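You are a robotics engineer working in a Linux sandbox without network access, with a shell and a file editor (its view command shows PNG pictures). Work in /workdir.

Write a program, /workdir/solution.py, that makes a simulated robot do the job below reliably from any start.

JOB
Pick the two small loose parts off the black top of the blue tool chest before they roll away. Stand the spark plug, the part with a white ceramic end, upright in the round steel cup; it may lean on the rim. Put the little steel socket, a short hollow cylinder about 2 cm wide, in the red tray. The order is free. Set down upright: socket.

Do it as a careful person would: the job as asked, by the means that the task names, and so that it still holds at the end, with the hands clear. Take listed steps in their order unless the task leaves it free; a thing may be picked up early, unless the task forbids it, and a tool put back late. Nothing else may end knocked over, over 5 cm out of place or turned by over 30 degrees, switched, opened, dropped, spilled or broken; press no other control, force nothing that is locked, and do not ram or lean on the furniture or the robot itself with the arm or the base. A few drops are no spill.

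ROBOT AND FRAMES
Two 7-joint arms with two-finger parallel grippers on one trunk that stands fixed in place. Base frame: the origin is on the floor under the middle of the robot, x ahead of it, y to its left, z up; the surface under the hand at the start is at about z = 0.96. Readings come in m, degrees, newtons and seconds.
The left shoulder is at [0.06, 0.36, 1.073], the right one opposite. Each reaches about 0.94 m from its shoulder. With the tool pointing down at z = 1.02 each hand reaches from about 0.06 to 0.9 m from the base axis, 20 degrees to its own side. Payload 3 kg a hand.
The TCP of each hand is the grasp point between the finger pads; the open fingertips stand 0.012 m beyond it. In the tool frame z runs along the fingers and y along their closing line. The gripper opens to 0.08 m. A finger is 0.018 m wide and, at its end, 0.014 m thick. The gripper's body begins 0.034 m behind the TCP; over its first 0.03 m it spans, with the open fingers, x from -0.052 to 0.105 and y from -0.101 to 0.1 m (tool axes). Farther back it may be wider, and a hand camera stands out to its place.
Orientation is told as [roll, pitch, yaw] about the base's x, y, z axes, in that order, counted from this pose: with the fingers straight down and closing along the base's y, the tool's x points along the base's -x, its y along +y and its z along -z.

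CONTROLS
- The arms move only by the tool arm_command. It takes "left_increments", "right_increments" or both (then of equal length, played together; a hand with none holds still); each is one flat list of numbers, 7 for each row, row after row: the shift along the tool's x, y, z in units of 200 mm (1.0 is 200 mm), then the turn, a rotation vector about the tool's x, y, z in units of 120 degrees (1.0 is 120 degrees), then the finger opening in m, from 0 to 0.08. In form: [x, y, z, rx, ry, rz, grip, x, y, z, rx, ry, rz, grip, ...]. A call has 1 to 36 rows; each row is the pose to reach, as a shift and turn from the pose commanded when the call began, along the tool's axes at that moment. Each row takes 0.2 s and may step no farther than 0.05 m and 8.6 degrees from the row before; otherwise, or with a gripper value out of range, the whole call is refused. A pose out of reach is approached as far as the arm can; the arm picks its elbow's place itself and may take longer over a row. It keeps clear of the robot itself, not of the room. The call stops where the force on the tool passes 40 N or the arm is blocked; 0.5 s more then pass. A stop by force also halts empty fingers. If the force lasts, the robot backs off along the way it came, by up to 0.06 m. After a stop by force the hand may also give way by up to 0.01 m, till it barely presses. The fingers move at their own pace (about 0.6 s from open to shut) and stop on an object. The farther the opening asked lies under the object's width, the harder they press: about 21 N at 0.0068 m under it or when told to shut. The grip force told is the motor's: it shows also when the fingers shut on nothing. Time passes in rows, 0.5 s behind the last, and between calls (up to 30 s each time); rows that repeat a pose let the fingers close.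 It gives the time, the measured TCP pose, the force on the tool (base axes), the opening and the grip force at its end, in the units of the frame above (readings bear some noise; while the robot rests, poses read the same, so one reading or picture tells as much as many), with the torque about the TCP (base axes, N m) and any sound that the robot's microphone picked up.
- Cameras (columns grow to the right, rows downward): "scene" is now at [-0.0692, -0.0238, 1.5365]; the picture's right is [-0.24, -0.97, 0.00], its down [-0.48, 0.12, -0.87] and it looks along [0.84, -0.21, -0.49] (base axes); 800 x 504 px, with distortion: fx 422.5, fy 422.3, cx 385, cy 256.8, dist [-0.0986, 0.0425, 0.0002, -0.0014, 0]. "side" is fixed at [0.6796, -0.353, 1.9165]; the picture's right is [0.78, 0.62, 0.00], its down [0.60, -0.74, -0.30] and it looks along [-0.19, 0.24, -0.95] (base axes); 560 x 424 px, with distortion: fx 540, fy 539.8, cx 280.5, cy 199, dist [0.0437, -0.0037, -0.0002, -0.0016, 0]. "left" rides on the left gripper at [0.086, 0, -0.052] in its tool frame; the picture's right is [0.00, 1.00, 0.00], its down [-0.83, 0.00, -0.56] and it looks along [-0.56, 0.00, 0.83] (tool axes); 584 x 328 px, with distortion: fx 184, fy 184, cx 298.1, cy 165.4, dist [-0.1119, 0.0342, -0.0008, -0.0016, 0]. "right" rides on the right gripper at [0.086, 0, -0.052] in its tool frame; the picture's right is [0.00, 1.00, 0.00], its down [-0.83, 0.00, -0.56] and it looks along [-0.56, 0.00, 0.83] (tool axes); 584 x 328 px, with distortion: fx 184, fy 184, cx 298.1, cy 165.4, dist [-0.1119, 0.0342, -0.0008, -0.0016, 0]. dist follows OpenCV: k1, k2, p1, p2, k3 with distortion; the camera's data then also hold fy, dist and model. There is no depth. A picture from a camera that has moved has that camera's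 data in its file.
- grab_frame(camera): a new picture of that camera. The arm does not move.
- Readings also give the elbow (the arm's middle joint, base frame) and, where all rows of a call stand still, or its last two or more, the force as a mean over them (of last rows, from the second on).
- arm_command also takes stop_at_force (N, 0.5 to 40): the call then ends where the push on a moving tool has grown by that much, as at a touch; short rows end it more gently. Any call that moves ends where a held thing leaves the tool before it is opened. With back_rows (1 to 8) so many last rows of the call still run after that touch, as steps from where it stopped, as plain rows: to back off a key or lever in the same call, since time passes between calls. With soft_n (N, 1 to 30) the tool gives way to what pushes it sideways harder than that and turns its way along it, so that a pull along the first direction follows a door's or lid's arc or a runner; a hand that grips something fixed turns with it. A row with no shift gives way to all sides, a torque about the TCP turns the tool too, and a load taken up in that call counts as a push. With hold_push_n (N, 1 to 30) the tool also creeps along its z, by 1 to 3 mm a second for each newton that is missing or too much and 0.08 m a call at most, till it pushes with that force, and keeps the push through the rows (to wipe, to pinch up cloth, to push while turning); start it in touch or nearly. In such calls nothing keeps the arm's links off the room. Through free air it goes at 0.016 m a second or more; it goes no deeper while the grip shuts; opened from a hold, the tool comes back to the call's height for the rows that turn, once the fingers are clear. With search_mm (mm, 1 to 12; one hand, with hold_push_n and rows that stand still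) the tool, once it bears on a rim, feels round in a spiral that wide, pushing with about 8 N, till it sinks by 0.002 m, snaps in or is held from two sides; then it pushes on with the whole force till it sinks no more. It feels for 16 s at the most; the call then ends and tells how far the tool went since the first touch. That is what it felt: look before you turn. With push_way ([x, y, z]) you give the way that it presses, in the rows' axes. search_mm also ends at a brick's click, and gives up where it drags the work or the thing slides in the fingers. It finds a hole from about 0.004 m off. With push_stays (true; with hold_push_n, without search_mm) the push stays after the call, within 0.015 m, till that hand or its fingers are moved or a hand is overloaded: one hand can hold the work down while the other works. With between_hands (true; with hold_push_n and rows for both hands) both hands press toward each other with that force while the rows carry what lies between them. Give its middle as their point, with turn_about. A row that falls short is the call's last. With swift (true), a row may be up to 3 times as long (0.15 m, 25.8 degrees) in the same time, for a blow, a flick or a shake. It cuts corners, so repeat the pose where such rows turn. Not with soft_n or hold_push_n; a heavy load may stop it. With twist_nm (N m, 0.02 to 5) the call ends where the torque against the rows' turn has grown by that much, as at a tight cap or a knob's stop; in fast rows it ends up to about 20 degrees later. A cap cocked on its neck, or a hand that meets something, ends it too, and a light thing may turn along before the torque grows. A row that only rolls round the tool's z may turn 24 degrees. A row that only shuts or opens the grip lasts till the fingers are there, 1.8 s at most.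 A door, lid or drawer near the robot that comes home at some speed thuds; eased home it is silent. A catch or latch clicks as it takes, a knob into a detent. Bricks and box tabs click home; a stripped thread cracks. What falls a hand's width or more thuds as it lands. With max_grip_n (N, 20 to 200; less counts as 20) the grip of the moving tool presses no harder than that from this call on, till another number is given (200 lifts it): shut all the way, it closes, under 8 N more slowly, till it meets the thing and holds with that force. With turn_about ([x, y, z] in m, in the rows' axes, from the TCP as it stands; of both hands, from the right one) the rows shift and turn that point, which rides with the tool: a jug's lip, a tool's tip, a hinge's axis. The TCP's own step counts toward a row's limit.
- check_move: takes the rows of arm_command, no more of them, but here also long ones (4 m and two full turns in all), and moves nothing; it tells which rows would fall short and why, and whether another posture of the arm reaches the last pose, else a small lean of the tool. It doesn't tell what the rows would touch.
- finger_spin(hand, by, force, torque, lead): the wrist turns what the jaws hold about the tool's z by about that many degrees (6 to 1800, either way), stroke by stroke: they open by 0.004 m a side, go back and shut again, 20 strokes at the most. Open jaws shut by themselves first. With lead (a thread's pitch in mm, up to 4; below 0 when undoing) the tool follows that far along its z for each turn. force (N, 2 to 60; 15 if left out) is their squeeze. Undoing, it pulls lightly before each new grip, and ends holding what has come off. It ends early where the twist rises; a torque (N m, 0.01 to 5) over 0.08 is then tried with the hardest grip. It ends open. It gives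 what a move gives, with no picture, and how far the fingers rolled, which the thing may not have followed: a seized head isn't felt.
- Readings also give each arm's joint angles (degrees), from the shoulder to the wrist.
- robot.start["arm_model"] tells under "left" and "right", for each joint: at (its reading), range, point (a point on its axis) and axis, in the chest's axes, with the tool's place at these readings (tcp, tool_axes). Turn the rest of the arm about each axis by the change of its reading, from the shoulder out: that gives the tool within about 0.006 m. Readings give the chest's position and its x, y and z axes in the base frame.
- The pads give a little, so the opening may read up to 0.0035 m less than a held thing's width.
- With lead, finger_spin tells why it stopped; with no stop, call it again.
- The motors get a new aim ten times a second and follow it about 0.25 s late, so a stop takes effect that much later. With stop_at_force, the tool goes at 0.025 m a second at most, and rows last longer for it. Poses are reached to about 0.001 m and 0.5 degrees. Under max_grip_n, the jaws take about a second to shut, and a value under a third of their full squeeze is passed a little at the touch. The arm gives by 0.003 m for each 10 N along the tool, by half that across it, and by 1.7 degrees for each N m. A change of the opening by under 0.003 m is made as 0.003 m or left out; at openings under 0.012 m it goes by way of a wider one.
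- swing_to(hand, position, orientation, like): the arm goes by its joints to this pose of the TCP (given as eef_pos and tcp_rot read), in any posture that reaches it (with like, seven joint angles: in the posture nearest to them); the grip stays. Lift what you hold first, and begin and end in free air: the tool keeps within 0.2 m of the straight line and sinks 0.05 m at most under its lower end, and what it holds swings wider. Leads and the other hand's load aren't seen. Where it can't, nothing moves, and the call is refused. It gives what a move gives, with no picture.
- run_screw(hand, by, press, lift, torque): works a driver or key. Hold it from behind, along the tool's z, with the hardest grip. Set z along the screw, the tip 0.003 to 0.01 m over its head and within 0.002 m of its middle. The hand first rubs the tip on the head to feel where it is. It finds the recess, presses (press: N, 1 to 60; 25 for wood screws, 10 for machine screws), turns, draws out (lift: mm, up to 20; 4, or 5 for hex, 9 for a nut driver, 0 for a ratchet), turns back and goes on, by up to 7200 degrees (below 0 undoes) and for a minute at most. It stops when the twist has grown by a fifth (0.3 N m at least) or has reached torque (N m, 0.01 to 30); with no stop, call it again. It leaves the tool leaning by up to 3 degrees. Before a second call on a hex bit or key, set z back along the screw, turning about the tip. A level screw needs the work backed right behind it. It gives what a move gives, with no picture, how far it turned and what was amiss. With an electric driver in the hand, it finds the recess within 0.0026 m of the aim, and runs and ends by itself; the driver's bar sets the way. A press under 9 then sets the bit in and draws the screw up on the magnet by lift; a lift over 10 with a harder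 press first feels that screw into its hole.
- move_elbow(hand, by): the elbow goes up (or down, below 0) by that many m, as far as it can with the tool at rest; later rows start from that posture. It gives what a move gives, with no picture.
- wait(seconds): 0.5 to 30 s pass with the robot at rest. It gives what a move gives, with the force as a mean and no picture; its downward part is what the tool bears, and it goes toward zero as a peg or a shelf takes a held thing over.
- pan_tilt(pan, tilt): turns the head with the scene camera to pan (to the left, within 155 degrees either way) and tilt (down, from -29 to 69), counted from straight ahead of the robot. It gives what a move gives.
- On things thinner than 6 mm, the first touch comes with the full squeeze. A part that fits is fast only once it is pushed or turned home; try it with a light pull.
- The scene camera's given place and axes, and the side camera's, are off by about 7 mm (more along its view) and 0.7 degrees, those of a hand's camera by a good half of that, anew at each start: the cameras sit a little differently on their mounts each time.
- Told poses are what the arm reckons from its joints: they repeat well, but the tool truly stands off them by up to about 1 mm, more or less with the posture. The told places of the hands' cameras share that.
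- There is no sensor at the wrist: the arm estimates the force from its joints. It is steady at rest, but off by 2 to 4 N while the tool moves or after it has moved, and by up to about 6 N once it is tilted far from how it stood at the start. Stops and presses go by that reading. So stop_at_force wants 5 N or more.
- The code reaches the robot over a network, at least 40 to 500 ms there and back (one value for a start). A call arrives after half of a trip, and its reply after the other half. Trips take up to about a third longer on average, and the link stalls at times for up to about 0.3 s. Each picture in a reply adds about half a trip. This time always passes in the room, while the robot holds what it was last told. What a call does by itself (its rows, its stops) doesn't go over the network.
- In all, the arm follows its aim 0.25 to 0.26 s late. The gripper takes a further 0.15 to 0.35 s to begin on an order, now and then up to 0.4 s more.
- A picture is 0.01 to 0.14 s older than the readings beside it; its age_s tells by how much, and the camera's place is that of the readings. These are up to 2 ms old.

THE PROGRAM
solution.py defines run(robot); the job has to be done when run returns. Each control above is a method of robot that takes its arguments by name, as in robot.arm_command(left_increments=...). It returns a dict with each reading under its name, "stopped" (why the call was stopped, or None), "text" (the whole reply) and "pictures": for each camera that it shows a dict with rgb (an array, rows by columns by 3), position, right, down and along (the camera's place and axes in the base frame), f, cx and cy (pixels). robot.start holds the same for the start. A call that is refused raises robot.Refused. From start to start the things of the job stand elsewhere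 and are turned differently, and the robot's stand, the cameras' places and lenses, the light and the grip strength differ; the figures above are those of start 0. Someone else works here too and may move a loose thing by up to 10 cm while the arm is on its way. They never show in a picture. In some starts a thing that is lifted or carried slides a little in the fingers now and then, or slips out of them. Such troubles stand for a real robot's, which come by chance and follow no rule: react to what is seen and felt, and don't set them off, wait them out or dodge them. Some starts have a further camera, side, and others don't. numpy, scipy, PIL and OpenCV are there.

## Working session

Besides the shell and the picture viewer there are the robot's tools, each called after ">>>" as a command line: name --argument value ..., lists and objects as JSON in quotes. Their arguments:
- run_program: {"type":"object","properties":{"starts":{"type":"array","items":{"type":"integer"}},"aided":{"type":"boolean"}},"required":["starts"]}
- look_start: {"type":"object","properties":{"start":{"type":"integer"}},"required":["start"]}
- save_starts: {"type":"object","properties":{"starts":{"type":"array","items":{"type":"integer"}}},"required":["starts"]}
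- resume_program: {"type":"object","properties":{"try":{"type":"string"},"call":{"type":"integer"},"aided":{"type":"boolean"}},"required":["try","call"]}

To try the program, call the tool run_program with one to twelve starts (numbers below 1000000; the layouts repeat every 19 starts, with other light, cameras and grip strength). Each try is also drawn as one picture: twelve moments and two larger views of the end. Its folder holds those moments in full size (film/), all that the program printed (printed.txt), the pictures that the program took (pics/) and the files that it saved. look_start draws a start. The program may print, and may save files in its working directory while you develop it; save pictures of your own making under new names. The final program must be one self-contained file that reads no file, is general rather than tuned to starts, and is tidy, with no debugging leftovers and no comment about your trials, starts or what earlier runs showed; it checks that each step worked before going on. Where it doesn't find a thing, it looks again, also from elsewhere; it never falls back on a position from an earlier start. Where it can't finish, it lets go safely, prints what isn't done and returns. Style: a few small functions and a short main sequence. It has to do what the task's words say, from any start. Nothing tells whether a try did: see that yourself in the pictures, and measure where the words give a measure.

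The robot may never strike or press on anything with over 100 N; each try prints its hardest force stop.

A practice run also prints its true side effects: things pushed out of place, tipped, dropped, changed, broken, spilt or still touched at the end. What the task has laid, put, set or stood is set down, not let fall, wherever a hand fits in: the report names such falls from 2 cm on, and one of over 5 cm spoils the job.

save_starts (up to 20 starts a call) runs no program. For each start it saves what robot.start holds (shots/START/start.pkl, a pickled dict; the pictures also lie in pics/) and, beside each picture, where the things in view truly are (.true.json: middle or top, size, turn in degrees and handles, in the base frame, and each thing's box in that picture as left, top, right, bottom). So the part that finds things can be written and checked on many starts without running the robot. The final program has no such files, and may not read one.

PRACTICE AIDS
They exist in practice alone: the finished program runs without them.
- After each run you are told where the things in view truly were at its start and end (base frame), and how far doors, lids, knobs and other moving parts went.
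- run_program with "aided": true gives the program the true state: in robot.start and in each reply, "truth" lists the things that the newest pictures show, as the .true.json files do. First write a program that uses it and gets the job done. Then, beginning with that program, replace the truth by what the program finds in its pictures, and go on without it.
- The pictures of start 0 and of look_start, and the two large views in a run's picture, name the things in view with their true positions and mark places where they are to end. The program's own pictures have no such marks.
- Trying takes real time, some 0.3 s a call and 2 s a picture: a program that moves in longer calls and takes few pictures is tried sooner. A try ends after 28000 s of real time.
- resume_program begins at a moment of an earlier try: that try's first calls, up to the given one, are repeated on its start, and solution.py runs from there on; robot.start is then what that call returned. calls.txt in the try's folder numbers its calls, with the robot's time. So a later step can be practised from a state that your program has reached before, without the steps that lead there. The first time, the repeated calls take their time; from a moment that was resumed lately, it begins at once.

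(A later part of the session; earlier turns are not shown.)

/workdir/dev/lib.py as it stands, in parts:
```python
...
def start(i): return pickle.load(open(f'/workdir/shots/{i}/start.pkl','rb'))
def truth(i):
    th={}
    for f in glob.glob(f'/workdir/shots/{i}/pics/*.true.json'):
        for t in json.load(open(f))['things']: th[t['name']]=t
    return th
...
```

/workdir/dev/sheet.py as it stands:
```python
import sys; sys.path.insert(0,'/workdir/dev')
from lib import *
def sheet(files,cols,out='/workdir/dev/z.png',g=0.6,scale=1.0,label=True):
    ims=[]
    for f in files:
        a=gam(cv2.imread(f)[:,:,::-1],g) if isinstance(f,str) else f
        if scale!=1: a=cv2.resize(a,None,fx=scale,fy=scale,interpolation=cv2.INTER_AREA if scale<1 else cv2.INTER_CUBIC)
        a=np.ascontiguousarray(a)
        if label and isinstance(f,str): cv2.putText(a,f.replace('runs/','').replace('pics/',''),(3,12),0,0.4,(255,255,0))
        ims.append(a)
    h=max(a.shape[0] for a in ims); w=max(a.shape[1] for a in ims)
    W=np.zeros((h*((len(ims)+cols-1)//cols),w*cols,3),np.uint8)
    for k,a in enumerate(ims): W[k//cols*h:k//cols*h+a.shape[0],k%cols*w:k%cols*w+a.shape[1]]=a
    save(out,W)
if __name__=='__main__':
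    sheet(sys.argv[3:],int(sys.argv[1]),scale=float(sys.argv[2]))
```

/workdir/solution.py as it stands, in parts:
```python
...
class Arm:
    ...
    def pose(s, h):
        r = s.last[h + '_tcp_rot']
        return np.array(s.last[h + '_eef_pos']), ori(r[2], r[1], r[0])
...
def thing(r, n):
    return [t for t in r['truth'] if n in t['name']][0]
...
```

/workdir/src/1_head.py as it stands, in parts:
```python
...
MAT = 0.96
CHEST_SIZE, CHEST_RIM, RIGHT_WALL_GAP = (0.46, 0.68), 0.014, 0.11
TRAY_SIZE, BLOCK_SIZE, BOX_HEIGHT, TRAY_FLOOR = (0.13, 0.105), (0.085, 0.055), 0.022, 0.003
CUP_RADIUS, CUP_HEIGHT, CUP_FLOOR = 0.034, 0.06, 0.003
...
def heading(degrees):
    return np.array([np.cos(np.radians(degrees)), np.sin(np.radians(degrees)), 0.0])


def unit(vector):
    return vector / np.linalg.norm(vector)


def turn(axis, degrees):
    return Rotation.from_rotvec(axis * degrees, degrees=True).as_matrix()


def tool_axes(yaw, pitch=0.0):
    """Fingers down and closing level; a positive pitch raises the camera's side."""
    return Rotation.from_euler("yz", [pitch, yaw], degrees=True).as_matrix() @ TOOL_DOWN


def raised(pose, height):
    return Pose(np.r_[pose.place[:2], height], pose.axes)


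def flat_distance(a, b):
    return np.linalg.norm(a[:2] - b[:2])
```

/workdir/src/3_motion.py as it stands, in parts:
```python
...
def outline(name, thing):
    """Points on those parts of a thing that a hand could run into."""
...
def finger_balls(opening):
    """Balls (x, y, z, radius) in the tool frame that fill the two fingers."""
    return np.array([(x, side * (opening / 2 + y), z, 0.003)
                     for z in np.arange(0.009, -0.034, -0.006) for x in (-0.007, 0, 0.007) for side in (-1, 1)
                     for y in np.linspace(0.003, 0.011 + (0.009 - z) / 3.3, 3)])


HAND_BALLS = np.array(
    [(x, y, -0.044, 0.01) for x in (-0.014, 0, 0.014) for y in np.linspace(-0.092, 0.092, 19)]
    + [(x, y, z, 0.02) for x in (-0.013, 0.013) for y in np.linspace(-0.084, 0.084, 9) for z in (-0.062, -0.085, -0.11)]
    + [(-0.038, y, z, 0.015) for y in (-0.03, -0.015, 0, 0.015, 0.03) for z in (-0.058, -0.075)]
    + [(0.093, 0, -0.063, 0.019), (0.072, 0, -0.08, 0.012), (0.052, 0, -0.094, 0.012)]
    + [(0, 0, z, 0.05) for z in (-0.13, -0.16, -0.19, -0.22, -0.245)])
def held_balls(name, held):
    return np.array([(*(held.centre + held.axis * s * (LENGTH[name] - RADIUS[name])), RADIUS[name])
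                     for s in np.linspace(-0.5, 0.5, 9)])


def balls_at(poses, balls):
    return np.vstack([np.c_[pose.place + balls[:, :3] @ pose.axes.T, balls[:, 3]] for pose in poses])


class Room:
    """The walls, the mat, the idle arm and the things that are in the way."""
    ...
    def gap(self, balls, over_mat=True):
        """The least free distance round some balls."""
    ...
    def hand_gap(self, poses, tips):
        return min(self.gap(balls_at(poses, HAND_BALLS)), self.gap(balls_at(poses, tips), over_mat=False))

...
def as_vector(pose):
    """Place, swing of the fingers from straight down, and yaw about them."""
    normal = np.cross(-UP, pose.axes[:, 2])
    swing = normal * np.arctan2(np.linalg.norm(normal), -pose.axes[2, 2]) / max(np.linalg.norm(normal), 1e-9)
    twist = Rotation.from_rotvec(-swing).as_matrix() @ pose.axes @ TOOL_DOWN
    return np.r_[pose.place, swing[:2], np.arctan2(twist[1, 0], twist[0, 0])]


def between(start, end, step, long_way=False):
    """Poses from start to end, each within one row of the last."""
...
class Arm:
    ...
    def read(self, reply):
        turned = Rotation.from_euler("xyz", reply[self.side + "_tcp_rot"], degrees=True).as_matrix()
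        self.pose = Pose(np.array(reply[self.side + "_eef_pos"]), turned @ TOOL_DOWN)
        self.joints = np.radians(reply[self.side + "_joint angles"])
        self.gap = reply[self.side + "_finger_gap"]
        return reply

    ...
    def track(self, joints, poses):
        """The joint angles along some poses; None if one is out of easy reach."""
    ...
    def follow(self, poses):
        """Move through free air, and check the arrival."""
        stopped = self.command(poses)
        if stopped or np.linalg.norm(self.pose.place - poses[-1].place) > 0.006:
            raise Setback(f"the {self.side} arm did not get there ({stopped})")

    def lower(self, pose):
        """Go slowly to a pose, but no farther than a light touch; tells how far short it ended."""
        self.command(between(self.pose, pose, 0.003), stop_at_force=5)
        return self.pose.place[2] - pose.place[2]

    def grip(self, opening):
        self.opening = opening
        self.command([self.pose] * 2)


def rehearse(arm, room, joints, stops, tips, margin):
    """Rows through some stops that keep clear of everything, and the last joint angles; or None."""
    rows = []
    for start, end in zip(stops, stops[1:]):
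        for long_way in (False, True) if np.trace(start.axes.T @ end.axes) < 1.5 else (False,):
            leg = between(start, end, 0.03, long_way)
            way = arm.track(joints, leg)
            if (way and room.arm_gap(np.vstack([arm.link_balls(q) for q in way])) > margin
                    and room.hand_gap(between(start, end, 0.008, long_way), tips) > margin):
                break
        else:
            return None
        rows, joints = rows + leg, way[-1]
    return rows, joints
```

```bash
cd /workdir; cat > src/4_plan.py <<'E'

# ---------------------------------------------------------------- planning

HOVER, REACH_OPENING, MARGINS = 0.075, 0.042, (0.012, 0.005)
GRIP_WIDTH = {"plug": 0.013, "socket": 0.0186}


def standing(thing):
    return thing.axis[2] > 0.7


def bearing(vector):
    return np.degrees(np.arctan2(vector[1], vector[0]))


def yaws(first=0.0):
    return [first + yaw for yaw in sorted(range(-165, 195, 15), key=abs)]


def in_tool(pose, thing):
    """Where a thing lies in the fingers that have closed on it."""
    middle = np.array([1.0, 0.0, 1.0])
    return Thing((thing.centre - pose.place) @ pose.axes * middle, unit(thing.axis @ pose.axes * middle))


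def pose_for(held, thing, yaw):
    """The pose, at some yaw, that brings a held thing to where `thing` is."""
    closing = unit(np.cross(np.cross(thing.axis, heading(yaw + 90)), thing.axis))
    wanted = np.c_[thing.axis, closing, np.cross(thing.axis, closing)]
    axes = wanted @ np.c_[held.axis, [0, 1, 0], np.cross(held.axis, [0, 1, 0])].T
    return Pose(thing.centre - axes @ held.centre, axes)


def grasps(name, thing, to_stand):
    """Ways to take a thing, the best first. To stand a lying one up, the hand leans over its top end."""
    if standing(thing):
        top = thing.centre + thing.axis * (LENGTH[name] / 2 - 0.007)
        return [Pose(top, tool_axes(yaw, pitch)) for pitch in (0, -10, -20, 10, -30) for yaw in yaws()]
    if to_stand:
        ways = [(0, pitch, LENGTH[name] / 2 - min(0.014, LENGTH[name] / 4)) for pitch in (45, 40, 35, 30, 25)]
    else:
        ways = [(flip, pitch, LENGTH[name] / 8) for pitch in (0, -15, 15, -25) for flip in (0, 180)]
    poses = []
    for flip, pitch, along in ways:
        axes = tool_axes(bearing(thing.axis) + flip, pitch)
        height = MAT + 0.002 + 0.012 * abs(axes[2, 2]) + 0.009 * abs(axes[2, 0])
        poses.append(Pose(np.r_[(thing.centre + thing.axis * along)[:2], height], axes))
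    return poses


def poses_in_cup(things, held):
    """The plug's foot on the cup's floor, its top leaning a little away from the hand."""
    foot = np.r_[things["cup"].centre[:2], MAT + CUP_FLOOR]
    for lean, yaw in product((10, 15), yaws()):
        axis = turn(heading(yaw + 90), lean) @ UP
        yield pose_for(held, Thing(foot + heading(yaw) * FOOT + axis * LENGTH["plug"] / 2, axis), yaw)


def poses_standing(spots, floor, held):
    """The socket on its foot; from a slanted grip it may lean so little that it rocks upright."""
    for lean, spot, yaw in product((0, 15, 20) if held.axis[2] > -0.8 else (0,), spots, yaws()):
        axis = turn(heading(yaw + 90), lean) @ UP
        height = floor + LENGTH["socket"] / 2 * axis[2] + RADIUS["socket"] * np.linalg.norm(axis[:2])
        yield pose_for(held, Thing(np.r_[spot[:2], height], axis), yaw)


def poses_in_tray(things, held):
    tray = things["tray"]
    spots = [tray.centre + tray.axis * shift for shift in (0, 0.025, -0.025)]
    return poses_standing(spots, MAT + TRAY_FLOOR, held)


def route(arm, room, joints, start, goal, tips, margin):
    """Rows up, across and to just over a goal, and the joint angles at the goal; or None."""
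    if room.hand_gap([goal], tips) < margin:
        return None
    for extra in (0.0, 0.04, 0.08):
        height = goal.place[2] + HOVER + extra
        stops = [start, raised(start, max(start.place[2], min(height, MAT + 0.095 + extra))), raised(goal, height)]
        there = rehearse(arm, room, joints, stops, tips, min(margin, room.hand_gap([start], tips) - 0.002))
        down = there and rehearse(arm, room, there[1], [stops[-1], goal], tips, margin)
        if down:
            return there[0], down[1]
    return None


def plan_drop(arm, room, joints, start, name, held, goals, margin):
    """The first goal that a held thing can be brought to, and the rows to just over it; or None."""
    tips = np.vstack([finger_balls(GRIP_WIDTH[name] + 0.008), held_balls(name, held)])
    for goal in goals:
        way = route(arm, room, joints, start, goal, tips, margin)
        if way:
            return goal, way[0]
    return None


def plan_pick(arms, things, name, to_stand, goals):
    """An arm, a grasp and the rows to just over it, from which one of the goals can be reached; or None."""
    tips = finger_balls(REACH_OPENING)
    nearest = sorted(arms, key=lambda arm: flat_distance(arm.points[0], things[name].centre))
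    for margin, (arm, idle) in product(MARGINS, (nearest, nearest[::-1])):
        room, tried = Room(things, idle, ignore=name), []
        for grasp in grasps(name, things[name], to_stand):
            held = in_tool(grasp, things[name])
            if any(held.axis @ axis > 0.9999 for axis in tried):
                continue
            way = route(arm, room, arm.joints, arm.pose, grasp, tips, margin)
            if way:
                if plan_drop(arm, room, way[1], grasp, name, held, goals(things, held), margin):
                    return arm, grasp, way[0]
                tried.append(held.axis)
    return None

E
cat > dev/build.sh <<'E'
#!/bin/bash
# usage: build.sh [extra files appended]
cd /workdir; cat src/[0-9]_*.py "$@" > solution.py
E
chmod +x dev/build.sh
cat > dev/offline.py <<'E'
import sys,time; sys.path.insert(0,'/workdir/dev')
from lib import start, truth
import numpy as np
for f in ('1_head','3_motion','4_plan'): exec(open(f'/workdir/src/{f}.py').read())
FOOT=0.0
class R: pass
def things_of(i):
    t=truth(i); p=np.array(t['spark plug']['centre'])
    return {'chest':Thing(np.r_[p[0],p[1]+.2,MAT],heading(0)),'plug':Thing(p,heading(0)),'cup':Thing(np.array(t['steel cup']['centre']),UP),
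      'socket':Thing(np.array(t['three-eighths drive socket']['centre']),UP),'tray':Thing(np.array(t['red tray']['centre']),heading(t['red tray']['yaw'])),'block':Thing(p+[.139,.23,0],heading(90))}
def arms_of(i):
    r=R(); r.start=start(i); arms=[Arm(r,'left'),Arm(r,'right')]
    for a,p in zip(arms,([.36,.42,1.22],[.36,-.36,1.22])):
        g=Pose(np.array(p),tool_axes(0)); a.joints=a.track(a.joints,between(a.pose,g,.03))[-1]; a.pose=g
    return arms
def desc(p): 
    v=as_vector(p); return f'yaw {np.degrees(v[5]):.0f} tilt {np.degrees(np.hypot(*v[3:5])):.0f}'
if __name__=='__main__':
  for i in range(19):
    th=things_of(i); arms=arms_of(i); out=f'{i}'
    for name,goals in (('socket',poses_in_tray),('plug',poses_in_cup)):
        t=time.time(); p=plan_pick(arms,th,name,True,goals); t=time.time()-t
        if p:
            arm,g,rows=p; room=Room(th,arms[arm is arms[0]],name); q=arm.track(arm.joints,rows+between(rows[-1],g,.03))[-1]; held=in_tool(g,th[name])
            d=plan_drop(arm,room,q,g,name,held,goals(th,held),.005)
            out+=f' | {name} {arm.side} {desc(g)} gap {room.hand_gap([g],finger_balls(.042)):.3f} -> {desc(d[0])} {t:.1f}s'
        else: out+=f' | {name} NONE {t:.1f}s'
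        th['socket']=Thing(th['tray'].centre*[1,1,0]+[0,0,.977],UP)
    print(out)
E
python3 dev/offline.py
```

```text
0 | socket right yaw -75 tilt 0 gap 0.007 -> yaw -0 tilt 0 0.2s | plug right yaw 0 tilt 35 gap 0.012 -> yaw -30 tilt 45 0.7s
1 | socket left yaw 0 tilt 0 gap 0.046 -> yaw -0 tilt 0 0.1s | plug NONE 0.0s
2 | socket right yaw -30 tilt 10 gap 0.005 -> yaw -0 tilt 10 0.5s | plug right yaw 0 tilt 35 gap 0.005 -> yaw -15 tilt 45 0.1s
3 | socket left yaw 0 tilt 0 gap 0.053 -> yaw -0 tilt 0 0.1s | plug right yaw 0 tilt 35 gap 0.012 -> yaw 60 tilt 45 0.5s
4 | socket right yaw 0 tilt 0 gap 0.033 -> yaw -0 tilt 0 0.0s | plug right yaw 0 tilt 35 gap 0.012 -> yaw -30 tilt 45 0.3s
5 | socket right yaw 0 tilt 0 gap 0.036 -> yaw -0 tilt 0 0.0s | plug NONE 0.4s
6 | socket right yaw 120 tilt 0 gap 0.012 -> yaw -0 tilt 0 0.1s | plug NONE 0.0s
7 | socket right yaw 60 tilt 20 gap 0.016 -> yaw -0 tilt 20 0.1s | plug right yaw 0 tilt 35 gap 0.012 -> yaw -15 tilt 45 0.3s
8 | socket right yaw -15 tilt 0 gap 0.014 -> yaw -0 tilt 0 0.0s | plug right yaw 0 tilt 35 gap 0.012 -> yaw -30 tilt 45 0.4s
9 | socket right yaw 0 tilt 0 gap 0.024 -> yaw -0 tilt 0 0.0s | plug right yaw 0 tilt 35 gap 0.012 -> yaw 60 tilt 45 0.4s
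10 | socket right yaw 0 tilt 0 gap 0.033 -> yaw -0 tilt 0 0.0s | plug right yaw 0 tilt 35 gap 0.012 -> yaw -30 tilt 45 0.3s
11 | socket right yaw 0 tilt 0 gap 0.033 -> yaw -0 tilt 0 0.0s | plug right yaw 0 tilt 35 gap 0.012 -> yaw 60 tilt 45 0.4s
12 | socket right yaw 0 tilt 0 gap 0.018 -> yaw -0 tilt 0 0.0s | plug NONE 0.3s
13 | socket left yaw 0 tilt 0 gap 0.041 -> yaw -0 tilt 0 0.0s | plug NONE 0.0s
14 | socket right yaw 0 tilt 0 gap 0.045 -> yaw -0 tilt 0 0.0s | plug right yaw 0 tilt 35 gap 0.012 -> yaw -30 tilt 45 0.3s
15 | socket left yaw -60 tilt 0 gap 0.017 -> yaw -0 tilt 0 0.0s | plug right yaw 0 tilt 35 gap 0.012 -> yaw -30 tilt 45 0.3s
16 | socket right yaw 0 tilt 0 gap 0.055 -> yaw -0 tilt 0 0.0s | plug NONE 0.3s
17 | socket right yaw 0 tilt 10 gap 0.045 -> yaw -0 tilt 10 2.1s | plug NONE 0.0s
18 | socket left yaw 0 tilt 0 gap 0.019 -> yaw -0 tilt 0 0.1s | plug NONE 0.0s
```

```bash
cd /workdir; python3 - <<'E'
s=open('src/4_plan.py').read()
s=s.replace('''def plan_pick(arms, things, name, to_stand, goals):''','''def plan_pick(arms, things, name, to_stand, goals, margins=MARGINS):''').replace("product(MARGINS, (nearest","product(margins, (nearest")
s+='''
def free_spots(things, name):
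    """Ways to put a thing elsewhere on the mat, well away from the rest; the nearest first."""
    chest, thing = things["chest"], things[name]
    others = cKDTree(np.vstack([outline(n, t) for n, t in things.items() if n != name])[:, :2])
    grid = [chest.centre + chest.axis * x + np.cross(UP, chest.axis) * y
            for x in np.arange(-0.16, 0.11, 0.04) for y in np.arange(-0.24, 0.25, 0.04)]
    turns = (0,) if standing(thing) else (0, 45, -45, 90, -90, 135, -135, 180)
    spots = [(flat_distance(spot, thing.centre) + abs(angle) / 1500, Thing(np.r_[spot[:2], thing.centre[2]], turn(UP, angle) @ thing.axis))
             for spot in grid for angle in turns
             if others.query(spot[:2])[0] > 0.03 + LENGTH[name] / 2 + 0.012]
    return [spot for _, spot in sorted(spots, key=lambda entry: entry[0])]


def poses_on_mat(spot):
    def poses(things, held):
        if standing(spot):
            return poses_standing([spot.centre], MAT, held)
        return [pose_for(held, spot, bearing(spot.axis) + 180 * (held.axis[0] > 0))]
    return poses


def plan_relay(arms, things, name, goals):
    """A move of a thing to a spot from which it can be taken to its goal; or None."""
    for spot in free_spots(things, name)[:120]:
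        if plan_pick(arms, {**things, name: spot}, name, True, goals, margins=(0.02,)):
            pick = plan_pick(arms, things, name, False, poses_on_mat(spot))
            if pick:
                return pick, poses_on_mat(spot)
    return None

'''
open('src/4_plan.py','w').write(s)
s=open('dev/offline.py').read()
s=s.replace("        else: out+=f' | {name} NONE {t:.1f}s'","""        else:
            t=time.time(); r=plan_relay(arms,th,name,goals); t=time.time()-t
            out+=f' | {name} RELAY {t:.1f}s'
            if r:
                (arm,g,rows),gl=r; d=list(gl(th,in_tool(g,th[name])))[0]; out+=f' {arm.side} {desc(g)} -> {np.round(d.place,3)} {desc(d)}'
            else: out+=' NONE'""")
open('dev/offline.py','w').write(s)
E
python3 dev/offline.py | grep RELAY | cut -d'|' -f1,3
```

```text
1 | plug RELAY 24.0s NONE
5 | plug RELAY 37.7s NONE
6 | plug RELAY 24.7s NONE
12 | plug RELAY 20.6s NONE
13 | plug RELAY 18.0s NONE
16 | plug RELAY 27.9s NONE
17 | plug RELAY 23.4s NONE
18 | plug RELAY 23.7s NONE
```

```bash
cd /workdir; sed -i 's/margins=(0.02,)/margins=MARGINS[:1]/' src/4_plan.py; python3 dev/offline.py | grep RELAY | cut -d'|' -f1,3
cat > src/5_job.py <<'E'

# ---------------------------------------------------------------- the job

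PARKED = {"left": Pose(np.array([0.36, 0.42, 1.22]), TOOL_DOWN), "right": Pose(np.array([0.36, -0.36, 1.22]), TOOL_DOWN)}
FOOT = 0.0


class Cell:
    def __init__(self, robot):
        self.robot, self.arms, self.things = robot, [Arm(robot, "left"), Arm(robot, "right")], {}

    def room(self, arm, ignore=None):
        return Room(self.things, self.arms[arm is self.arms[0]], ignore)

    def look(self, arm, tag=""):
        r = self.robot.grab_frame(camera=arm.side)
        self.robot.grab_frame(camera="side")
        for t in r["truth"]:
            for n in ("plug", "socket", "cup", "tray"):
                if n in t["name"]:
                    self.things[n] = from_truth(n, t)
                    if n in ("plug", "socket"):
                        log(tag, n, t["centre"], t["yaw"], t["tilt"], "in tool", np.round((self.things[n].centre - arm.pose.place) @ arm.pose.axes, 4), np.round(self.things[n].axis @ arm.pose.axes, 2), arm.gap)

    def park(self, arm):
        arm.follow(between(arm.pose, raised(arm.pose, max(1.12, arm.pose.place[2])), 0.03))
        arm.follow(between(arm.pose, PARKED[arm.side], 0.04))


def log(*a):
    print(*a, file=open("log.txt", "a"))


def from_truth(n, t):
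    axis = heading(t["yaw"]) if n == "tray" else turn(heading(t["yaw"]), t["tilt"]) @ UP
    return Thing(np.array(t["centre"]), axis)


def transfer(cell, name, goals):
    for _ in range(4):
        pick, aim = plan_pick(cell.arms, cell.things, name, True, goals), goals
        if not pick:
            pick, aim = plan_relay(cell.arms, cell.things, name, goals)
        arm, grasp, rows = pick
        held = in_tool(grasp, cell.things[name])
        before = cell.things[name]
        arm.opening = REACH_OPENING
        arm.follow(rows)
        cell.look(arm, "hover")
        if flat_distance(before.centre, cell.things[name].centre) < 0.003:
            break
        print("moved", name)
    arm.follow(between(arm.pose, raised(grasp, grasp.place[2] + 0.02), 0.015))
    cell.look(arm, "low")
    log("short", arm.lower(grasp))
    arm.grip(0.0)
    cell.look(arm, "gripped")
    for _ in range(3):
        before = dict(cell.things)
        goal, rows = next(filter(None, (plan_drop(arm, cell.room(arm, name), arm.joints, arm.pose, name, held, aim(cell.things, held), m) for m in MARGINS)))
        arm.follow(rows)
        cell.look(arm, "over goal")
        if all(flat_distance(before[n].centre, cell.things[n].centre) < 0.003 for n in ("cup", "tray")):
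            break
        print("moved target")
    arm.follow(between(arm.pose, raised(goal, goal.place[2] + 0.015), 0.015))
    cell.look(arm, "near goal")
    log("short", arm.lower(raised(goal, goal.place[2] - 0.004)) - 0.004)
    cell.look(arm, "touch")
    arm.grip(GRIP_WIDTH[name] + 0.01)
    cell.look(arm, "open")
    arm.follow(between(arm.pose, raised(goal, goal.place[2] + HOVER), 0.015))
    cell.look(arm, "up")
    cell.park(arm)
    return aim is goals


def run(robot):
    cell = Cell(robot)
    for t in robot.start["truth"]:
        for n in ("plug", "socket", "cup", "tray"):
            if n in t["name"]:
                cell.things[n] = from_truth(n, t)
    p = cell.things["plug"].centre
    cell.things["chest"] = Thing(np.r_[p[0], p[1] + 0.2, MAT], heading(0))
    cell.things["block"] = Thing(p + [0.139, 0.23, 0], heading(90))
    for arm in cell.arms:
        cell.park(arm)
    for name, goals in (("socket", poses_in_tray), ("plug", poses_in_cup)):
        for _ in range(2):
            if transfer(cell, name, goals):
                break
    robot.wait(seconds=3)
    cell.look(cell.arms[1], "end")
    print({n: round(np.degrees(np.arccos(cell.things[n].axis[2]))) for n in ("plug", "socket")})
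E
dev/build.sh
```

```text
1 | plug RELAY 27.0s NONE
5 | plug RELAY 33.3s NONE
6 | plug RELAY 29.1s NONE
12 | plug RELAY 25.2s NONE
13 | plug RELAY 24.1s NONE
16 | plug RELAY 29.9s NONE
17 | plug RELAY 27.4s NONE
18 | plug RELAY 30.6s NONE
```

>>> run_program --starts '[4,5]' --aided true

```text
start 4: the program crashed; ended at 30 s after 30 calls; force stops 0; side effects: none; picture: runs/006_start4/film.png
truly, at the start (base frame, m): spark plug middle [0.669, -0.3, 0.969], turned 90.0 degrees; steel cup middle [0.619, -0.182, 0.99], turned 55.0 degrees; three-eighths drive socket middle [0.509, -0.241, 0.974], turned 39.0 degrees; red tray middle [0.646, 0.145, 0.971], turned -144.0 degrees; sanding block middle [0.808, -0.07, 0.971], turned 90.0 degrees; top tool chest drawer middle [0.569, -0.1, 0.872], slid to 0.0 (shut 0.0, open 0.375)
truly, at the end (base frame, m): spark plug middle [0.669, -0.3, 0.969], turned 90.0 degrees; steel cup middle [0.619, -0.182, 0.99], turned 55.0 degrees; three-eighths drive socket middle [0.646, 0.146, 0.978], turned 39.0 degrees; red tray middle [0.646, 0.145, 0.971], turned -144.0 degrees; sanding block middle [0.808, -0.07, 0.971], turned 90.0 degrees; top tool chest drawer middle [0.569, -0.1, 0.872], slid to 0.0 (shut 0.0, open 0.375); cam bearing cap middle [0.43, 0.63, 0.891], turned 75.0 degrees; second tool chest drawer middle [0.569, -0.1, 0.779], slid to 0.0 (shut 0.0, open 0.375); cam bearing cap middle [0.485, 0.63, 0.891], turned 89.0 degrees; cam bearing cap middle [0.54, 0.63, 0.891], turned 103.0 degrees; cam bearing cap middle [0.43, 0.715, 0.891], turned 82.0 degrees
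truly, parts that move: top tool chest drawer slides from 0 (shut) to 375 (open) mm: 0 at the start, 0 to 0 on the way, 0 at the end; second tool chest drawer slides from 0 (shut) to 375 (open) mm: 0 at the start, 0 to 0 on the way, 0 at the end; third tool chest drawer slides from 0 (shut) to 375 (open) mm: 0 at the start, 0 to 0 on the way, 0 at the end; fourth tool chest drawer slides from 0 (shut) to 375 (open) mm: 0 at the start, 0 to 0 on the way, 0 at the end
Traceback (most recent call last):
  File "solution.py", line 485, in run
    if transfer(cell, name, goals):
       ~~~~~~~~^^^^^^^^^^^^^^^^^^^
  File "solution.py", line 468, in transfer
    cell.park(arm)
    ~~~~~~~~~^^^^^
  File "solution.py", line 420, in park
    arm.follow(between(arm.pose, raised(arm.pose, max(1.12, arm.pose.place[2])), 0.03))
    ~~~~~~~~~~^^^^^^^^^^^^^^^^^^^^^^^^^^^^^^^^^^^^^^^^^^^^^^^^^^^^^^^^^^^^^^^^^^^^^^^^^
  File "solution.py", line 224, in follow
    raise Setback(f"the {self.side} arm did not get there ({stopped})")
<run_path>.Setback: the right arm did not get there (None)

start 5: the program crashed; ended at 31 s after 30 calls; force stops 0; side effects: none; picture: runs/006_start5/film.png
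truly, at the start (base frame, m): spark plug middle [0.719, -0.3, 0.969], turned 90.0 degrees; steel cup middle [0.882, -0.178, 0.99], turned 65.0 degrees; three-eighths drive socket middle [0.763, -0.204, 0.974], turned -9.0 degrees; red tray middle [0.7, 0.06, 0.971], turned 86.0 degrees
truly, at the end (base frame, m): spark plug middle [0.719, -0.3, 0.969], turned 90.0 degrees; steel cup middle [0.882, -0.178, 0.99], turned 65.0 degrees; three-eighths drive socket middle [0.708, -0.228, 0.974], turned -12.0 degrees; red tray middle [0.7, 0.06, 0.971], turned 86.0 degrees; sanding block middle [0.858, -0.07, 0.971], turned 90.0 degrees; top tool chest drawer middle [0.619, -0.1, 0.872], slid to 0.0 (shut 0.0, open 0.375); second tool chest drawer middle [0.619, -0.1, 0.779], slid to 0.0 (shut 0.0, open 0.375); cam bearing cap middle [0.48, 0.63, 0.891], turned 75.0 degrees; cam bearing cap middle [0.535, 0.63, 0.891], turned 89.0 degrees
truly, parts that move: top tool chest drawer slides from 0 (shut) to 375 (open) mm: 0 at the start, 0 to 0 on the way, 0 at the end; second tool chest drawer slides from 0 (shut) to 375 (open) mm: 0 at the start, 0 to 0 on the way, 0 at the end; third tool chest drawer slides from 0 (shut) to 375 (open) mm: 0 at the start, 0 to 0 on the way, 0 at the end; fourth tool chest drawer slides from 0 (shut) to 375 (open) mm: 0 at the start, 0 to 0 on the way, 0 at the end
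Traceback (most recent call last):
  File "solution.py", line 485, in run
    if transfer(cell, name, goals):
       ~~~~~~~~^^^^^^^^^^^^^^^^^^^
  File "solution.py", line 468, in transfer
    cell.park(arm)
    ~~~~~~~~~^^^^^
  File "solution.py", line 420, in park
    arm.follow(between(arm.pose, raised(arm.pose, max(1.12, arm.pose.place[2])), 0.03))
    ~~~~~~~~~~^^^^^^^^^^^^^^^^^^^^^^^^^^^^^^^^^^^^^^^^^^^^^^^^^^^^^^^^^^^^^^^^^^^^^^^^^
  File "solution.py", line 224, in follow
    raise Setback(f"the {self.side} arm did not get there ({stopped})")
<run_path>.Setback: the right arm did not get there (None)
```

```bash
cd /workdir; grep -v "^[a-z ]* plug" runs/006_start4/log.txt; echo; grep -v "^[a-z ]* plug" runs/006_start5/log.txt
cat > dev/t.py <<'E'
import sys; sys.path.insert(0,'dev')
from offline import *
th=things_of(5); arms=arms_of(5); th['plug']=Thing(np.array([.6,-.3,.969]),heading(0))
room=Room(th,arms[0],'plug')
for g in grasps('plug',th['plug'],True):
    held=in_tool(g,th['plug']); tips = np.vstack([finger_balls(0.021), held_balls('plug', held)])
    goal=next(poses_in_cup(th,held))
    print(desc(g),room.gap(balls_at([g],HAND_BALLS)),goal.place,room.gap(balls_at([goal],HAND_BALLS)),room.gap(balls_at([goal],finger_balls(.021)),False),room.gap(balls_at([goal],held_balls('plug',held)),False))
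E
python3 dev/t.py
```

```text
hover socket [0.509, -0.241, 0.974] 39.0 0 in tool [-0.0001 -0.0002  0.0821] [-0. -0. -1.] 0.0421
low socket [0.509, -0.241, 0.974] 39.0 0 in tool [-0.0005  0.0004  0.0272] [ 0.  0. -1.] 0.0421
short 0.00019999999999997797
gripped socket [0.509, -0.241, 0.974] 39.0 0 in tool [ 0.0004 -0.0002  0.0074] [ 0. -0. -1.] 0.0191
over goal socket [0.645, 0.145, 1.052] 39.0 0 in tool [0.0007 0.0001 0.0075] [-0.  0. -1.] 0.0191
near goal socket [0.645, 0.145, 0.993] 39.0 0 in tool [0.0006 0.0006 0.0069] [-0.01  0.   -1.  ] 0.0191
short 0.0010000000000000044
touch socket [0.646, 0.146, 0.978] 39.0 0 in tool [0.0003 0.0001 0.007 ] [ 0.01  0.   -1.  ] 0.0191
open socket [0.646, 0.146, 0.978] 39.0 0 in tool [0.0003 0.0001 0.007 ] [ 0.01  0.   -1.  ] 0.0293
up socket [0.646, 0.146, 0.978] 39.0 0 in tool [-0.0003  0.0017  0.0807] [ 0.  0. -1.] 0.0293

hover socket [0.763, -0.204, 0.974] -9.0 0 in tool [-0.0005  0.0012  0.0824] [ 0.  0. -1.] 0.0418
low socket [0.708, -0.228, 0.974] -12.0 0 in tool [ 0.0549 -0.0247  0.0263] [ 0.  0. -1.] 0.0418
short 0.00040000000000006697
gripped socket [0.708, -0.228, 0.974] -12.0 0 in tool [ 0.0554 -0.0243  0.007 ] [ 0. -0. -1.] 0.0
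over goal socket [0.708, -0.228, 0.974] -12.0 0 in tool [-0.0089 -0.2874  0.0868] [ 0. -0. -1.] 0.0
near goal socket [0.708, -0.228, 0.974] -12.0 0 in tool [-0.0085 -0.2886  0.0235] [-0.    0.01 -1.  ] 0.0
short -0.004700000000000034
touch socket [0.708, -0.228, 0.974] -12.0 0 in tool [-0.0078 -0.2881  0.0058] [ 0. -0. -1.] 0.0
open socket [0.708, -0.228, 0.974] -12.0 0 in tool [-0.0079 -0.288   0.0058] [ 0. -0. -1.] 0.0291
up socket [0.708, -0.228, 0.974] -12.0 0 in tool [-0.0073 -0.2886  0.0862] [ 0. -0. -1.] 0.0291
yaw 0 tilt 45 0.015991378028648376 [ 0.88607808 -0.178       1.03132993] 0.02667898577667564 0.008168934304372707 0.01474973735557888
yaw 0 tilt 40 0.021982270337418855 [ 0.88595165 -0.178       1.03135223] 0.01811126220321198 0.008314734259626737 0.014749737355578869
yaw 0 tilt 35 0.02770692644604912 [ 0.88593748 -0.178       1.03135473] 0.010659843927460229 0.008347059378127117 0.01474973735557888
yaw 0 tilt 30 0.03312177826491082 [ 0.88603567 -0.178       1.03133741] 0.0054901604791180725 0.00837937612490039 0.01474973735557888
yaw 0 tilt 25 0.03818561550208534 [ 0.88624548 -0.178       1.03130042] 0.004296866119403817 0.008211410005094216 0.01474973735557888
```

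```bash
cd /workdir
python3 - <<'E'
import re
s=open('src/1_head.py').read().replace('0.022, 0.003','0.022, 0.004'); open('src/1_head.py','w').write(s)
s=open('src/3_motion.py').read()
s=s.replace('''        return min(self.gap(balls_at(poses, HAND_BALLS)), self.gap(balls_at(poses, tips), over_mat=False))''','''        """The same for the hand; the fingers and what they hold need only half as much room."""
        return min(self.gap(balls_at(poses, HAND_BALLS)), 2 * self.gap(balls_at(poses, tips), over_mat=False))''')
s=s.replace("rows, joints = rows + leg, way[-1]","rows, joints = rows + leg + [end] * (len(leg) > 1), way[-1]")
open('src/3_motion.py','w').write(s)
s=open('src/4_plan.py').read()
a=s.index('def route'); b=s.index('def plan_drop')
s=s[:a]+'''def route(arm, room, joints, start, goal, tips, margin, hover=HOVER):
    """Rows up, across and to `hover` over a goal, and the joint angles at the goal; or None."""
    if room.hand_gap([goal], tips) < margin:
        return None
    over = raised(goal, goal.place[2] + hover)
    leaving = min(margin, room.hand_gap([start], tips) - 0.002)
    for extra in (0.0, 0.04, 0.08):
        lifted = raised(start, max(start.place[2], MAT + 0.09 + extra))
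        up = rehearse(arm, room, joints, [start, lifted], tips, leaving)
        if not up:
            return None
        across = rehearse(arm, room, up[1], [lifted, raised(over, over.place[2] + extra), over], tips, margin)
        down = across and rehearse(arm, room, across[1], [over, goal], tips, margin)
        if down:
            return up[0] + across[0], down[1]
    return None


'''+s[b:]
open('src/4_plan.py','w').write(s)
s=open('src/5_job.py').read()
a=s.index('    def park'); b=s.index('def log')
s=s[:a]+'''    def park(self, arm):
        way = route(arm, self.room(arm), arm.joints, arm.pose, PARKED[arm.side], finger_balls(arm.opening), 0.005, hover=0)
        arm.follow(way[0] if way else between(arm.pose, PARKED[arm.side], 0.04))


'''+s[b:]
s=s.replace('''        cell.look(arm, "hover")
        if flat''','''        cell.look(arm, "hover")
        if flat_distance(before.centre, cell.things[name].centre) < 0.003:
            arm.follow(between(arm.pose, raised(grasp, grasp.place[2] + 0.025), 0.015))
            cell.look(arm, "low")
        if flat''').replace('''    arm.follow(between(arm.pose, raised(grasp, grasp.place[2] + 0.02), 0.015))
    cell.look(arm, "low")
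''','')
s=s.replace('''if n in ("plug", "socket"):
                        log''','''if n == self.name:
                        log''').replace("def transfer(cell, name, goals):\n","def transfer(cell, name, goals):\n    cell.name = name\n")
open('src/5_job.py','w').write(s)
E
dev/build.sh; python3 dev/offline.py | cut -c1-220
```

```text
0 | socket right yaw -75 tilt 0 gap 0.013 -> yaw -0 tilt 0 0.0s | plug right yaw 0 tilt 35 gap 0.012 -> yaw -30 tilt 45 0.2s
1 | socket left yaw 0 tilt 0 gap 0.046 -> yaw -0 tilt 0 0.0s | plug RELAY 19.8s NONE
2 | socket right yaw -30 tilt 10 gap 0.005 -> yaw -0 tilt 10 0.3s | plug right yaw 0 tilt 35 gap 0.005 -> yaw -15 tilt 45 0.1s
3 | socket left yaw 0 tilt 0 gap 0.053 -> yaw -0 tilt 0 0.0s | plug right yaw 0 tilt 35 gap 0.012 -> yaw 60 tilt 45 0.2s
4 | socket right yaw 0 tilt 0 gap 0.033 -> yaw -0 tilt 0 0.0s | plug right yaw 0 tilt 35 gap 0.012 -> yaw -15 tilt 45 0.3s
5 | socket right yaw 0 tilt 0 gap 0.036 -> yaw -0 tilt 0 0.0s | plug RELAY 0.3s right yaw 0 tilt 0 -> [ 0.726 -0.293  0.974] yaw 45 tilt 0
6 | socket right yaw 120 tilt 0 gap 0.012 -> yaw -0 tilt 0 0.1s | plug RELAY 0.5s right yaw 0 tilt 0 -> [ 0.676 -0.357  0.974] yaw -45 tilt 0
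7 | socket right yaw 45 tilt 20 gap 0.013 -> yaw -0 tilt 20 0.1s | plug right yaw 0 tilt 35 gap 0.012 -> yaw -15 tilt 45 0.2s
8 | socket right yaw -15 tilt 0 gap 0.014 -> yaw -0 tilt 0 0.0s | plug right yaw 0 tilt 35 gap 0.012 -> yaw -30 tilt 45 0.2s
9 | socket right yaw 0 tilt 0 gap 0.037 -> yaw -0 tilt 0 0.0s | plug right yaw 0 tilt 35 gap 0.012 -> yaw 60 tilt 45 0.2s
10 | socket right yaw 0 tilt 0 gap 0.033 -> yaw -0 tilt 0 0.0s | plug right yaw 0 tilt 35 gap 0.012 -> yaw -30 tilt 45 0.1s
11 | socket right yaw 0 tilt 0 gap 0.033 -> yaw -0 tilt 0 0.0s | plug right yaw 0 tilt 35 gap 0.012 -> yaw -30 tilt 45 0.3s
12 | socket right yaw 0 tilt 0 gap 0.036 -> yaw -0 tilt 0 0.0s | plug RELAY 0.3s right yaw 0 tilt 0 -> [ 0.726 -0.293  0.974] yaw 45 tilt 0
13 | socket left yaw 0 tilt 0 gap 0.041 -> yaw -0 tilt 0 0.0s | plug RELAY 19.9s NONE
14 | socket right yaw 0 tilt 0 gap 0.045 -> yaw -0 tilt 0 0.0s | plug right yaw 0 tilt 35 gap 0.012 -> yaw -30 tilt 45 0.1s
15 | socket left yaw 0 tilt 0 gap 0.014 -> yaw -0 tilt 0 0.0s | plug right yaw 0 tilt 35 gap 0.012 -> yaw -15 tilt 45 0.3s
16 | socket right yaw 0 tilt 0 gap 0.055 -> yaw -0 tilt 0 0.0s | plug RELAY 0.4s right yaw 0 tilt 0 -> [ 0.726 -0.293  0.974] yaw 45 tilt 0
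17 | socket right yaw 0 tilt 10 gap 0.045 -> yaw -0 tilt 10 2.9s | plug RELAY 1.0s right yaw 0 tilt 15 -> [ 0.639 -0.34   0.976] yaw 0 tilt 15
18 | socket left yaw 0 tilt 0 gap 0.037 -> yaw -0 tilt 0 0.0s | plug RELAY 0.9s right yaw 0 tilt 15 -> [ 0.679 -0.34   0.976] yaw 0 tilt 15
```

>>> run_program --starts '[4,5]' --aided true

```text
start 4: the program ran to its end; ended at 70 s after 57 calls; force stops 0; side effects: none; picture: runs/007_start4/film.png
truly, at the start (base frame, m): spark plug middle [0.669, -0.3, 0.969], turned 90.0 degrees; steel cup middle [0.619, -0.182, 0.99], turned 55.0 degrees; three-eighths drive socket middle [0.509, -0.241, 0.974], turned 39.0 degrees; red tray middle [0.646, 0.145, 0.971], turned -144.0 degrees; sanding block middle [0.808, -0.07, 0.971], turned 90.0 degrees; top tool chest drawer middle [0.569, -0.1, 0.872], slid to 0.0 (shut 0.0, open 0.375)
truly, at the end (base frame, m): spark plug middle [0.62, -0.183, 1.005], turned -176.0 degrees; steel cup middle [0.619, -0.182, 0.99], turned 55.0 degrees; three-eighths drive socket middle [0.646, 0.145, 0.978], turned 39.0 degrees; red tray middle [0.646, 0.145, 0.971], turned -144.0 degrees; cam bearing cap middle [0.43, 0.63, 0.891], turned 75.0 degrees; cam bearing cap middle [0.485, 0.63, 0.891], turned 89.0 degrees; cam bearing cap middle [0.54, 0.63, 0.891], turned 103.0 degrees; cam bearing cap middle [0.43, 0.715, 0.891], turned 82.0 degrees
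truly, parts that move: top tool chest drawer slides from 0 (shut) to 375 (open) mm: 0 at the start, 0 to 0 on the way, 0 at the end; second tool chest drawer slides from 0 (shut) to 375 (open) mm: 0 at the start, 0 to 0 on the way, 0 at the end; third tool chest drawer slides from 0 (shut) to 375 (open) mm: 0 at the start, 0 to 0 on the way, 0 at the end; fourth tool chest drawer slides from 0 (shut) to 375 (open) mm: 0 at the start, 0 to 0 on the way, 0 at the end
{'plug': 0, 'socket': 0}

start 5: the program crashed; ended at 91 s after 86 calls; force stops 0; side effects: none; picture: runs/007_start5/film.png
truly, at the start (base frame, m): spark plug middle [0.719, -0.3, 0.969], turned 90.0 degrees; steel cup middle [0.882, -0.178, 0.99], turned 65.0 degrees; three-eighths drive socket middle [0.763, -0.204, 0.974], turned -9.0 degrees; red tray middle [0.7, 0.06, 0.971], turned 86.0 degrees
truly, at the end (base frame, m): spark plug middle [0.886, -0.179, 1.005], turned 97.0 degrees; steel cup middle [0.882, -0.178, 0.99], turned 65.0 degrees; three-eighths drive socket middle [0.7, 0.06, 0.978], turned -14.0 degrees; red tray middle [0.7, 0.06, 0.971], turned 86.0 degrees; cam bearing cap middle [0.48, 0.63, 0.891], turned 75.0 degrees; cam bearing cap middle [0.535, 0.63, 0.891], turned 89.0 degrees
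truly, parts that move: top tool chest drawer slides from 0 (shut) to 375 (open) mm: 0 at the start, 0 to 0 on the way, 0 at the end; second tool chest drawer slides from 0 (shut) to 375 (open) mm: 0 at the start, 0 to 0 on the way, 0 at the end; third tool chest drawer slides from 0 (shut) to 375 (open) mm: 0 at the start, 0 to 0 on the way, 0 at the end; fourth tool chest drawer slides from 0 (shut) to 375 (open) mm: 0 at the start, 0 to 0 on the way, 0 at the end
moved socket
Traceback (most recent call last):
  File "solution.py", line 492, in run
    if transfer(cell, name, goals):
       ~~~~~~~~^^^^^^^^^^^^^^^^^^^
  File "solution.py", line 475, in transfer
    cell.park(arm)
    ~~~~~~~~~^^^^^
  File "solution.py", line 426, in park
    arm.follow(way[0] if way else between(arm.pose, PARKED[arm.side], 0.04))
    ~~~~~~~~~~^^^^^^^^^^^^^^^^^^^^^^^^^^^^^^^^^^^^^^^^^^^^^^^^^^^^^^^^^^^^^^
  File "solution.py", line 225, in follow
    raise Setback(f"the {self.side} arm did not get there ({stopped})")
<run_path>.Setback: the right arm did not get there (stopped in row 15 (right hand): the arm was blocked; the commanded pose is now the measured one)
```

```bash
cd /workdir; tail -11 runs/007_start4/log.txt; echo; tail -19 runs/007_start5/log.txt; python3 dev/sheet.py 3 0.9 $(ls runs/007_start4/pics/*right.png | tail -8) $(ls runs/007_start4/pics/*side.png | tail -4 | head -1)
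```

```text
hover plug [0.669, -0.3, 0.969] 90.0 90 in tool [-0.0256  0.0006  0.0834] [-0.82  0.01 -0.57] 0.0421
low plug [0.669, -0.3, 0.969] 90.0 90 in tool [0.0029 0.0008 0.0427] [-0.82  0.   -0.57] 0.0421
short 7.987541372767026e-06
gripped plug [0.669, -0.3, 0.969] 91.0 90 in tool [ 0.0178 -0.0007  0.0219] [-0.82  0.01 -0.58] 0.0094
over goal plug [0.622, -0.176, 1.078] -177.0 10 in tool [ 0.0178 -0.001   0.0219] [-0.81  0.05 -0.58] 0.0094
near goal plug [0.621, -0.175, 1.018] -177.0 10 in tool [ 0.0177 -0.0006  0.0216] [-0.81  0.06 -0.58] 0.0094
short 0.0021452743958378963
touch plug [0.621, -0.176, 1.006] -177.0 10 in tool [ 0.0175 -0.0004  0.0214] [-0.81  0.05 -0.58] 0.0094
open plug [0.618, -0.187, 1.005] -177.0 6 in tool [ 0.0264 -0.0003  0.014 ] [-0.77  0.03 -0.63] 0.0234
up plug [0.619, -0.183, 1.005] -176.0 1 in tool [ 0.0751 -0.0001  0.0681] [-0.72  0.01 -0.7 ] 0.0234
end plug [0.62, -0.183, 1.005] -176.0 0 in tool [-0.2604  0.1776  0.2139] [ 0.  0. -1.] 0.0234

low plug [0.719, -0.3, 0.969] 90.0 90 in tool [ 0.0098 -0.0006  0.0295] [-1.  0. -0.] 0.0418
short 0.0006000000000000449
gripped plug [0.719, -0.3, 0.969] 90.0 90 in tool [0.0108 0.0003 0.0054] [-1.   -0.    0.01] 0.0096
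over goal plug [0.718, -0.3, 1.043] 135.0 90 in tool [0.0109 0.0002 0.0057] [-1.  0. -0.] 0.0096
near goal plug [0.719, -0.3, 0.984] 135.0 90 in tool [ 0.0105 -0.      0.006 ] [-1.  0.  0.] 0.0096
short 0.0007000000000000374
touch plug [0.719, -0.3, 0.969] 135.0 90 in tool [0.0104 0.     0.0057] [-1.  0.  0.] 0.0096
open plug [0.719, -0.3, 0.969] 135.0 90 in tool [ 0.0104 -0.      0.0058] [-1.    0.   -0.01] 0.0226
up plug [0.719, -0.3, 0.969] 135.0 90 in tool [ 0.0099 -0.0001  0.0799] [-1.   -0.01  0.  ] 0.0226
hover plug [0.719, -0.3, 0.969] 135.0 90 in tool [-0.0177  0.0002  0.0864] [-0.87 -0.   -0.5 ] 0.0425
low plug [0.719, -0.3, 0.969] 135.0 90 in tool [ 0.0069 -0.0002  0.0425] [-0.87 -0.   -0.5 ] 0.0425
short -0.0011923048454132168
gripped plug [0.719, -0.3, 0.969] 134.0 90 in tool [0.0196 0.0008 0.0194] [-0.87 -0.01 -0.5 ] 0.0096
over goal plug [0.89, -0.178, 1.077] 97.0 7 in tool [0.0193 0.0007 0.0218] [-0.83  0.04 -0.56] 0.0096
near goal plug [0.89, -0.18, 1.018] 96.0 6 in tool [0.0193 0.0002 0.0215] [-0.83  0.04 -0.56] 0.0096
short 0.002462588441171979
touch plug [0.89, -0.18, 1.005] 97.0 6 in tool [0.0195 0.0007 0.0215] [-0.83  0.04 -0.56] 0.0096
open plug [0.886, -0.179, 1.005] 97.0 1 in tool [0.0222 0.0006 0.0184] [-0.78  0.   -0.63] 0.0236
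up plug [0.886, -0.179, 1.005] 97.0 0 in tool [ 0.0779 -0.0006  0.065 ] [-0.77  0.01 -0.64] 0.0236
```

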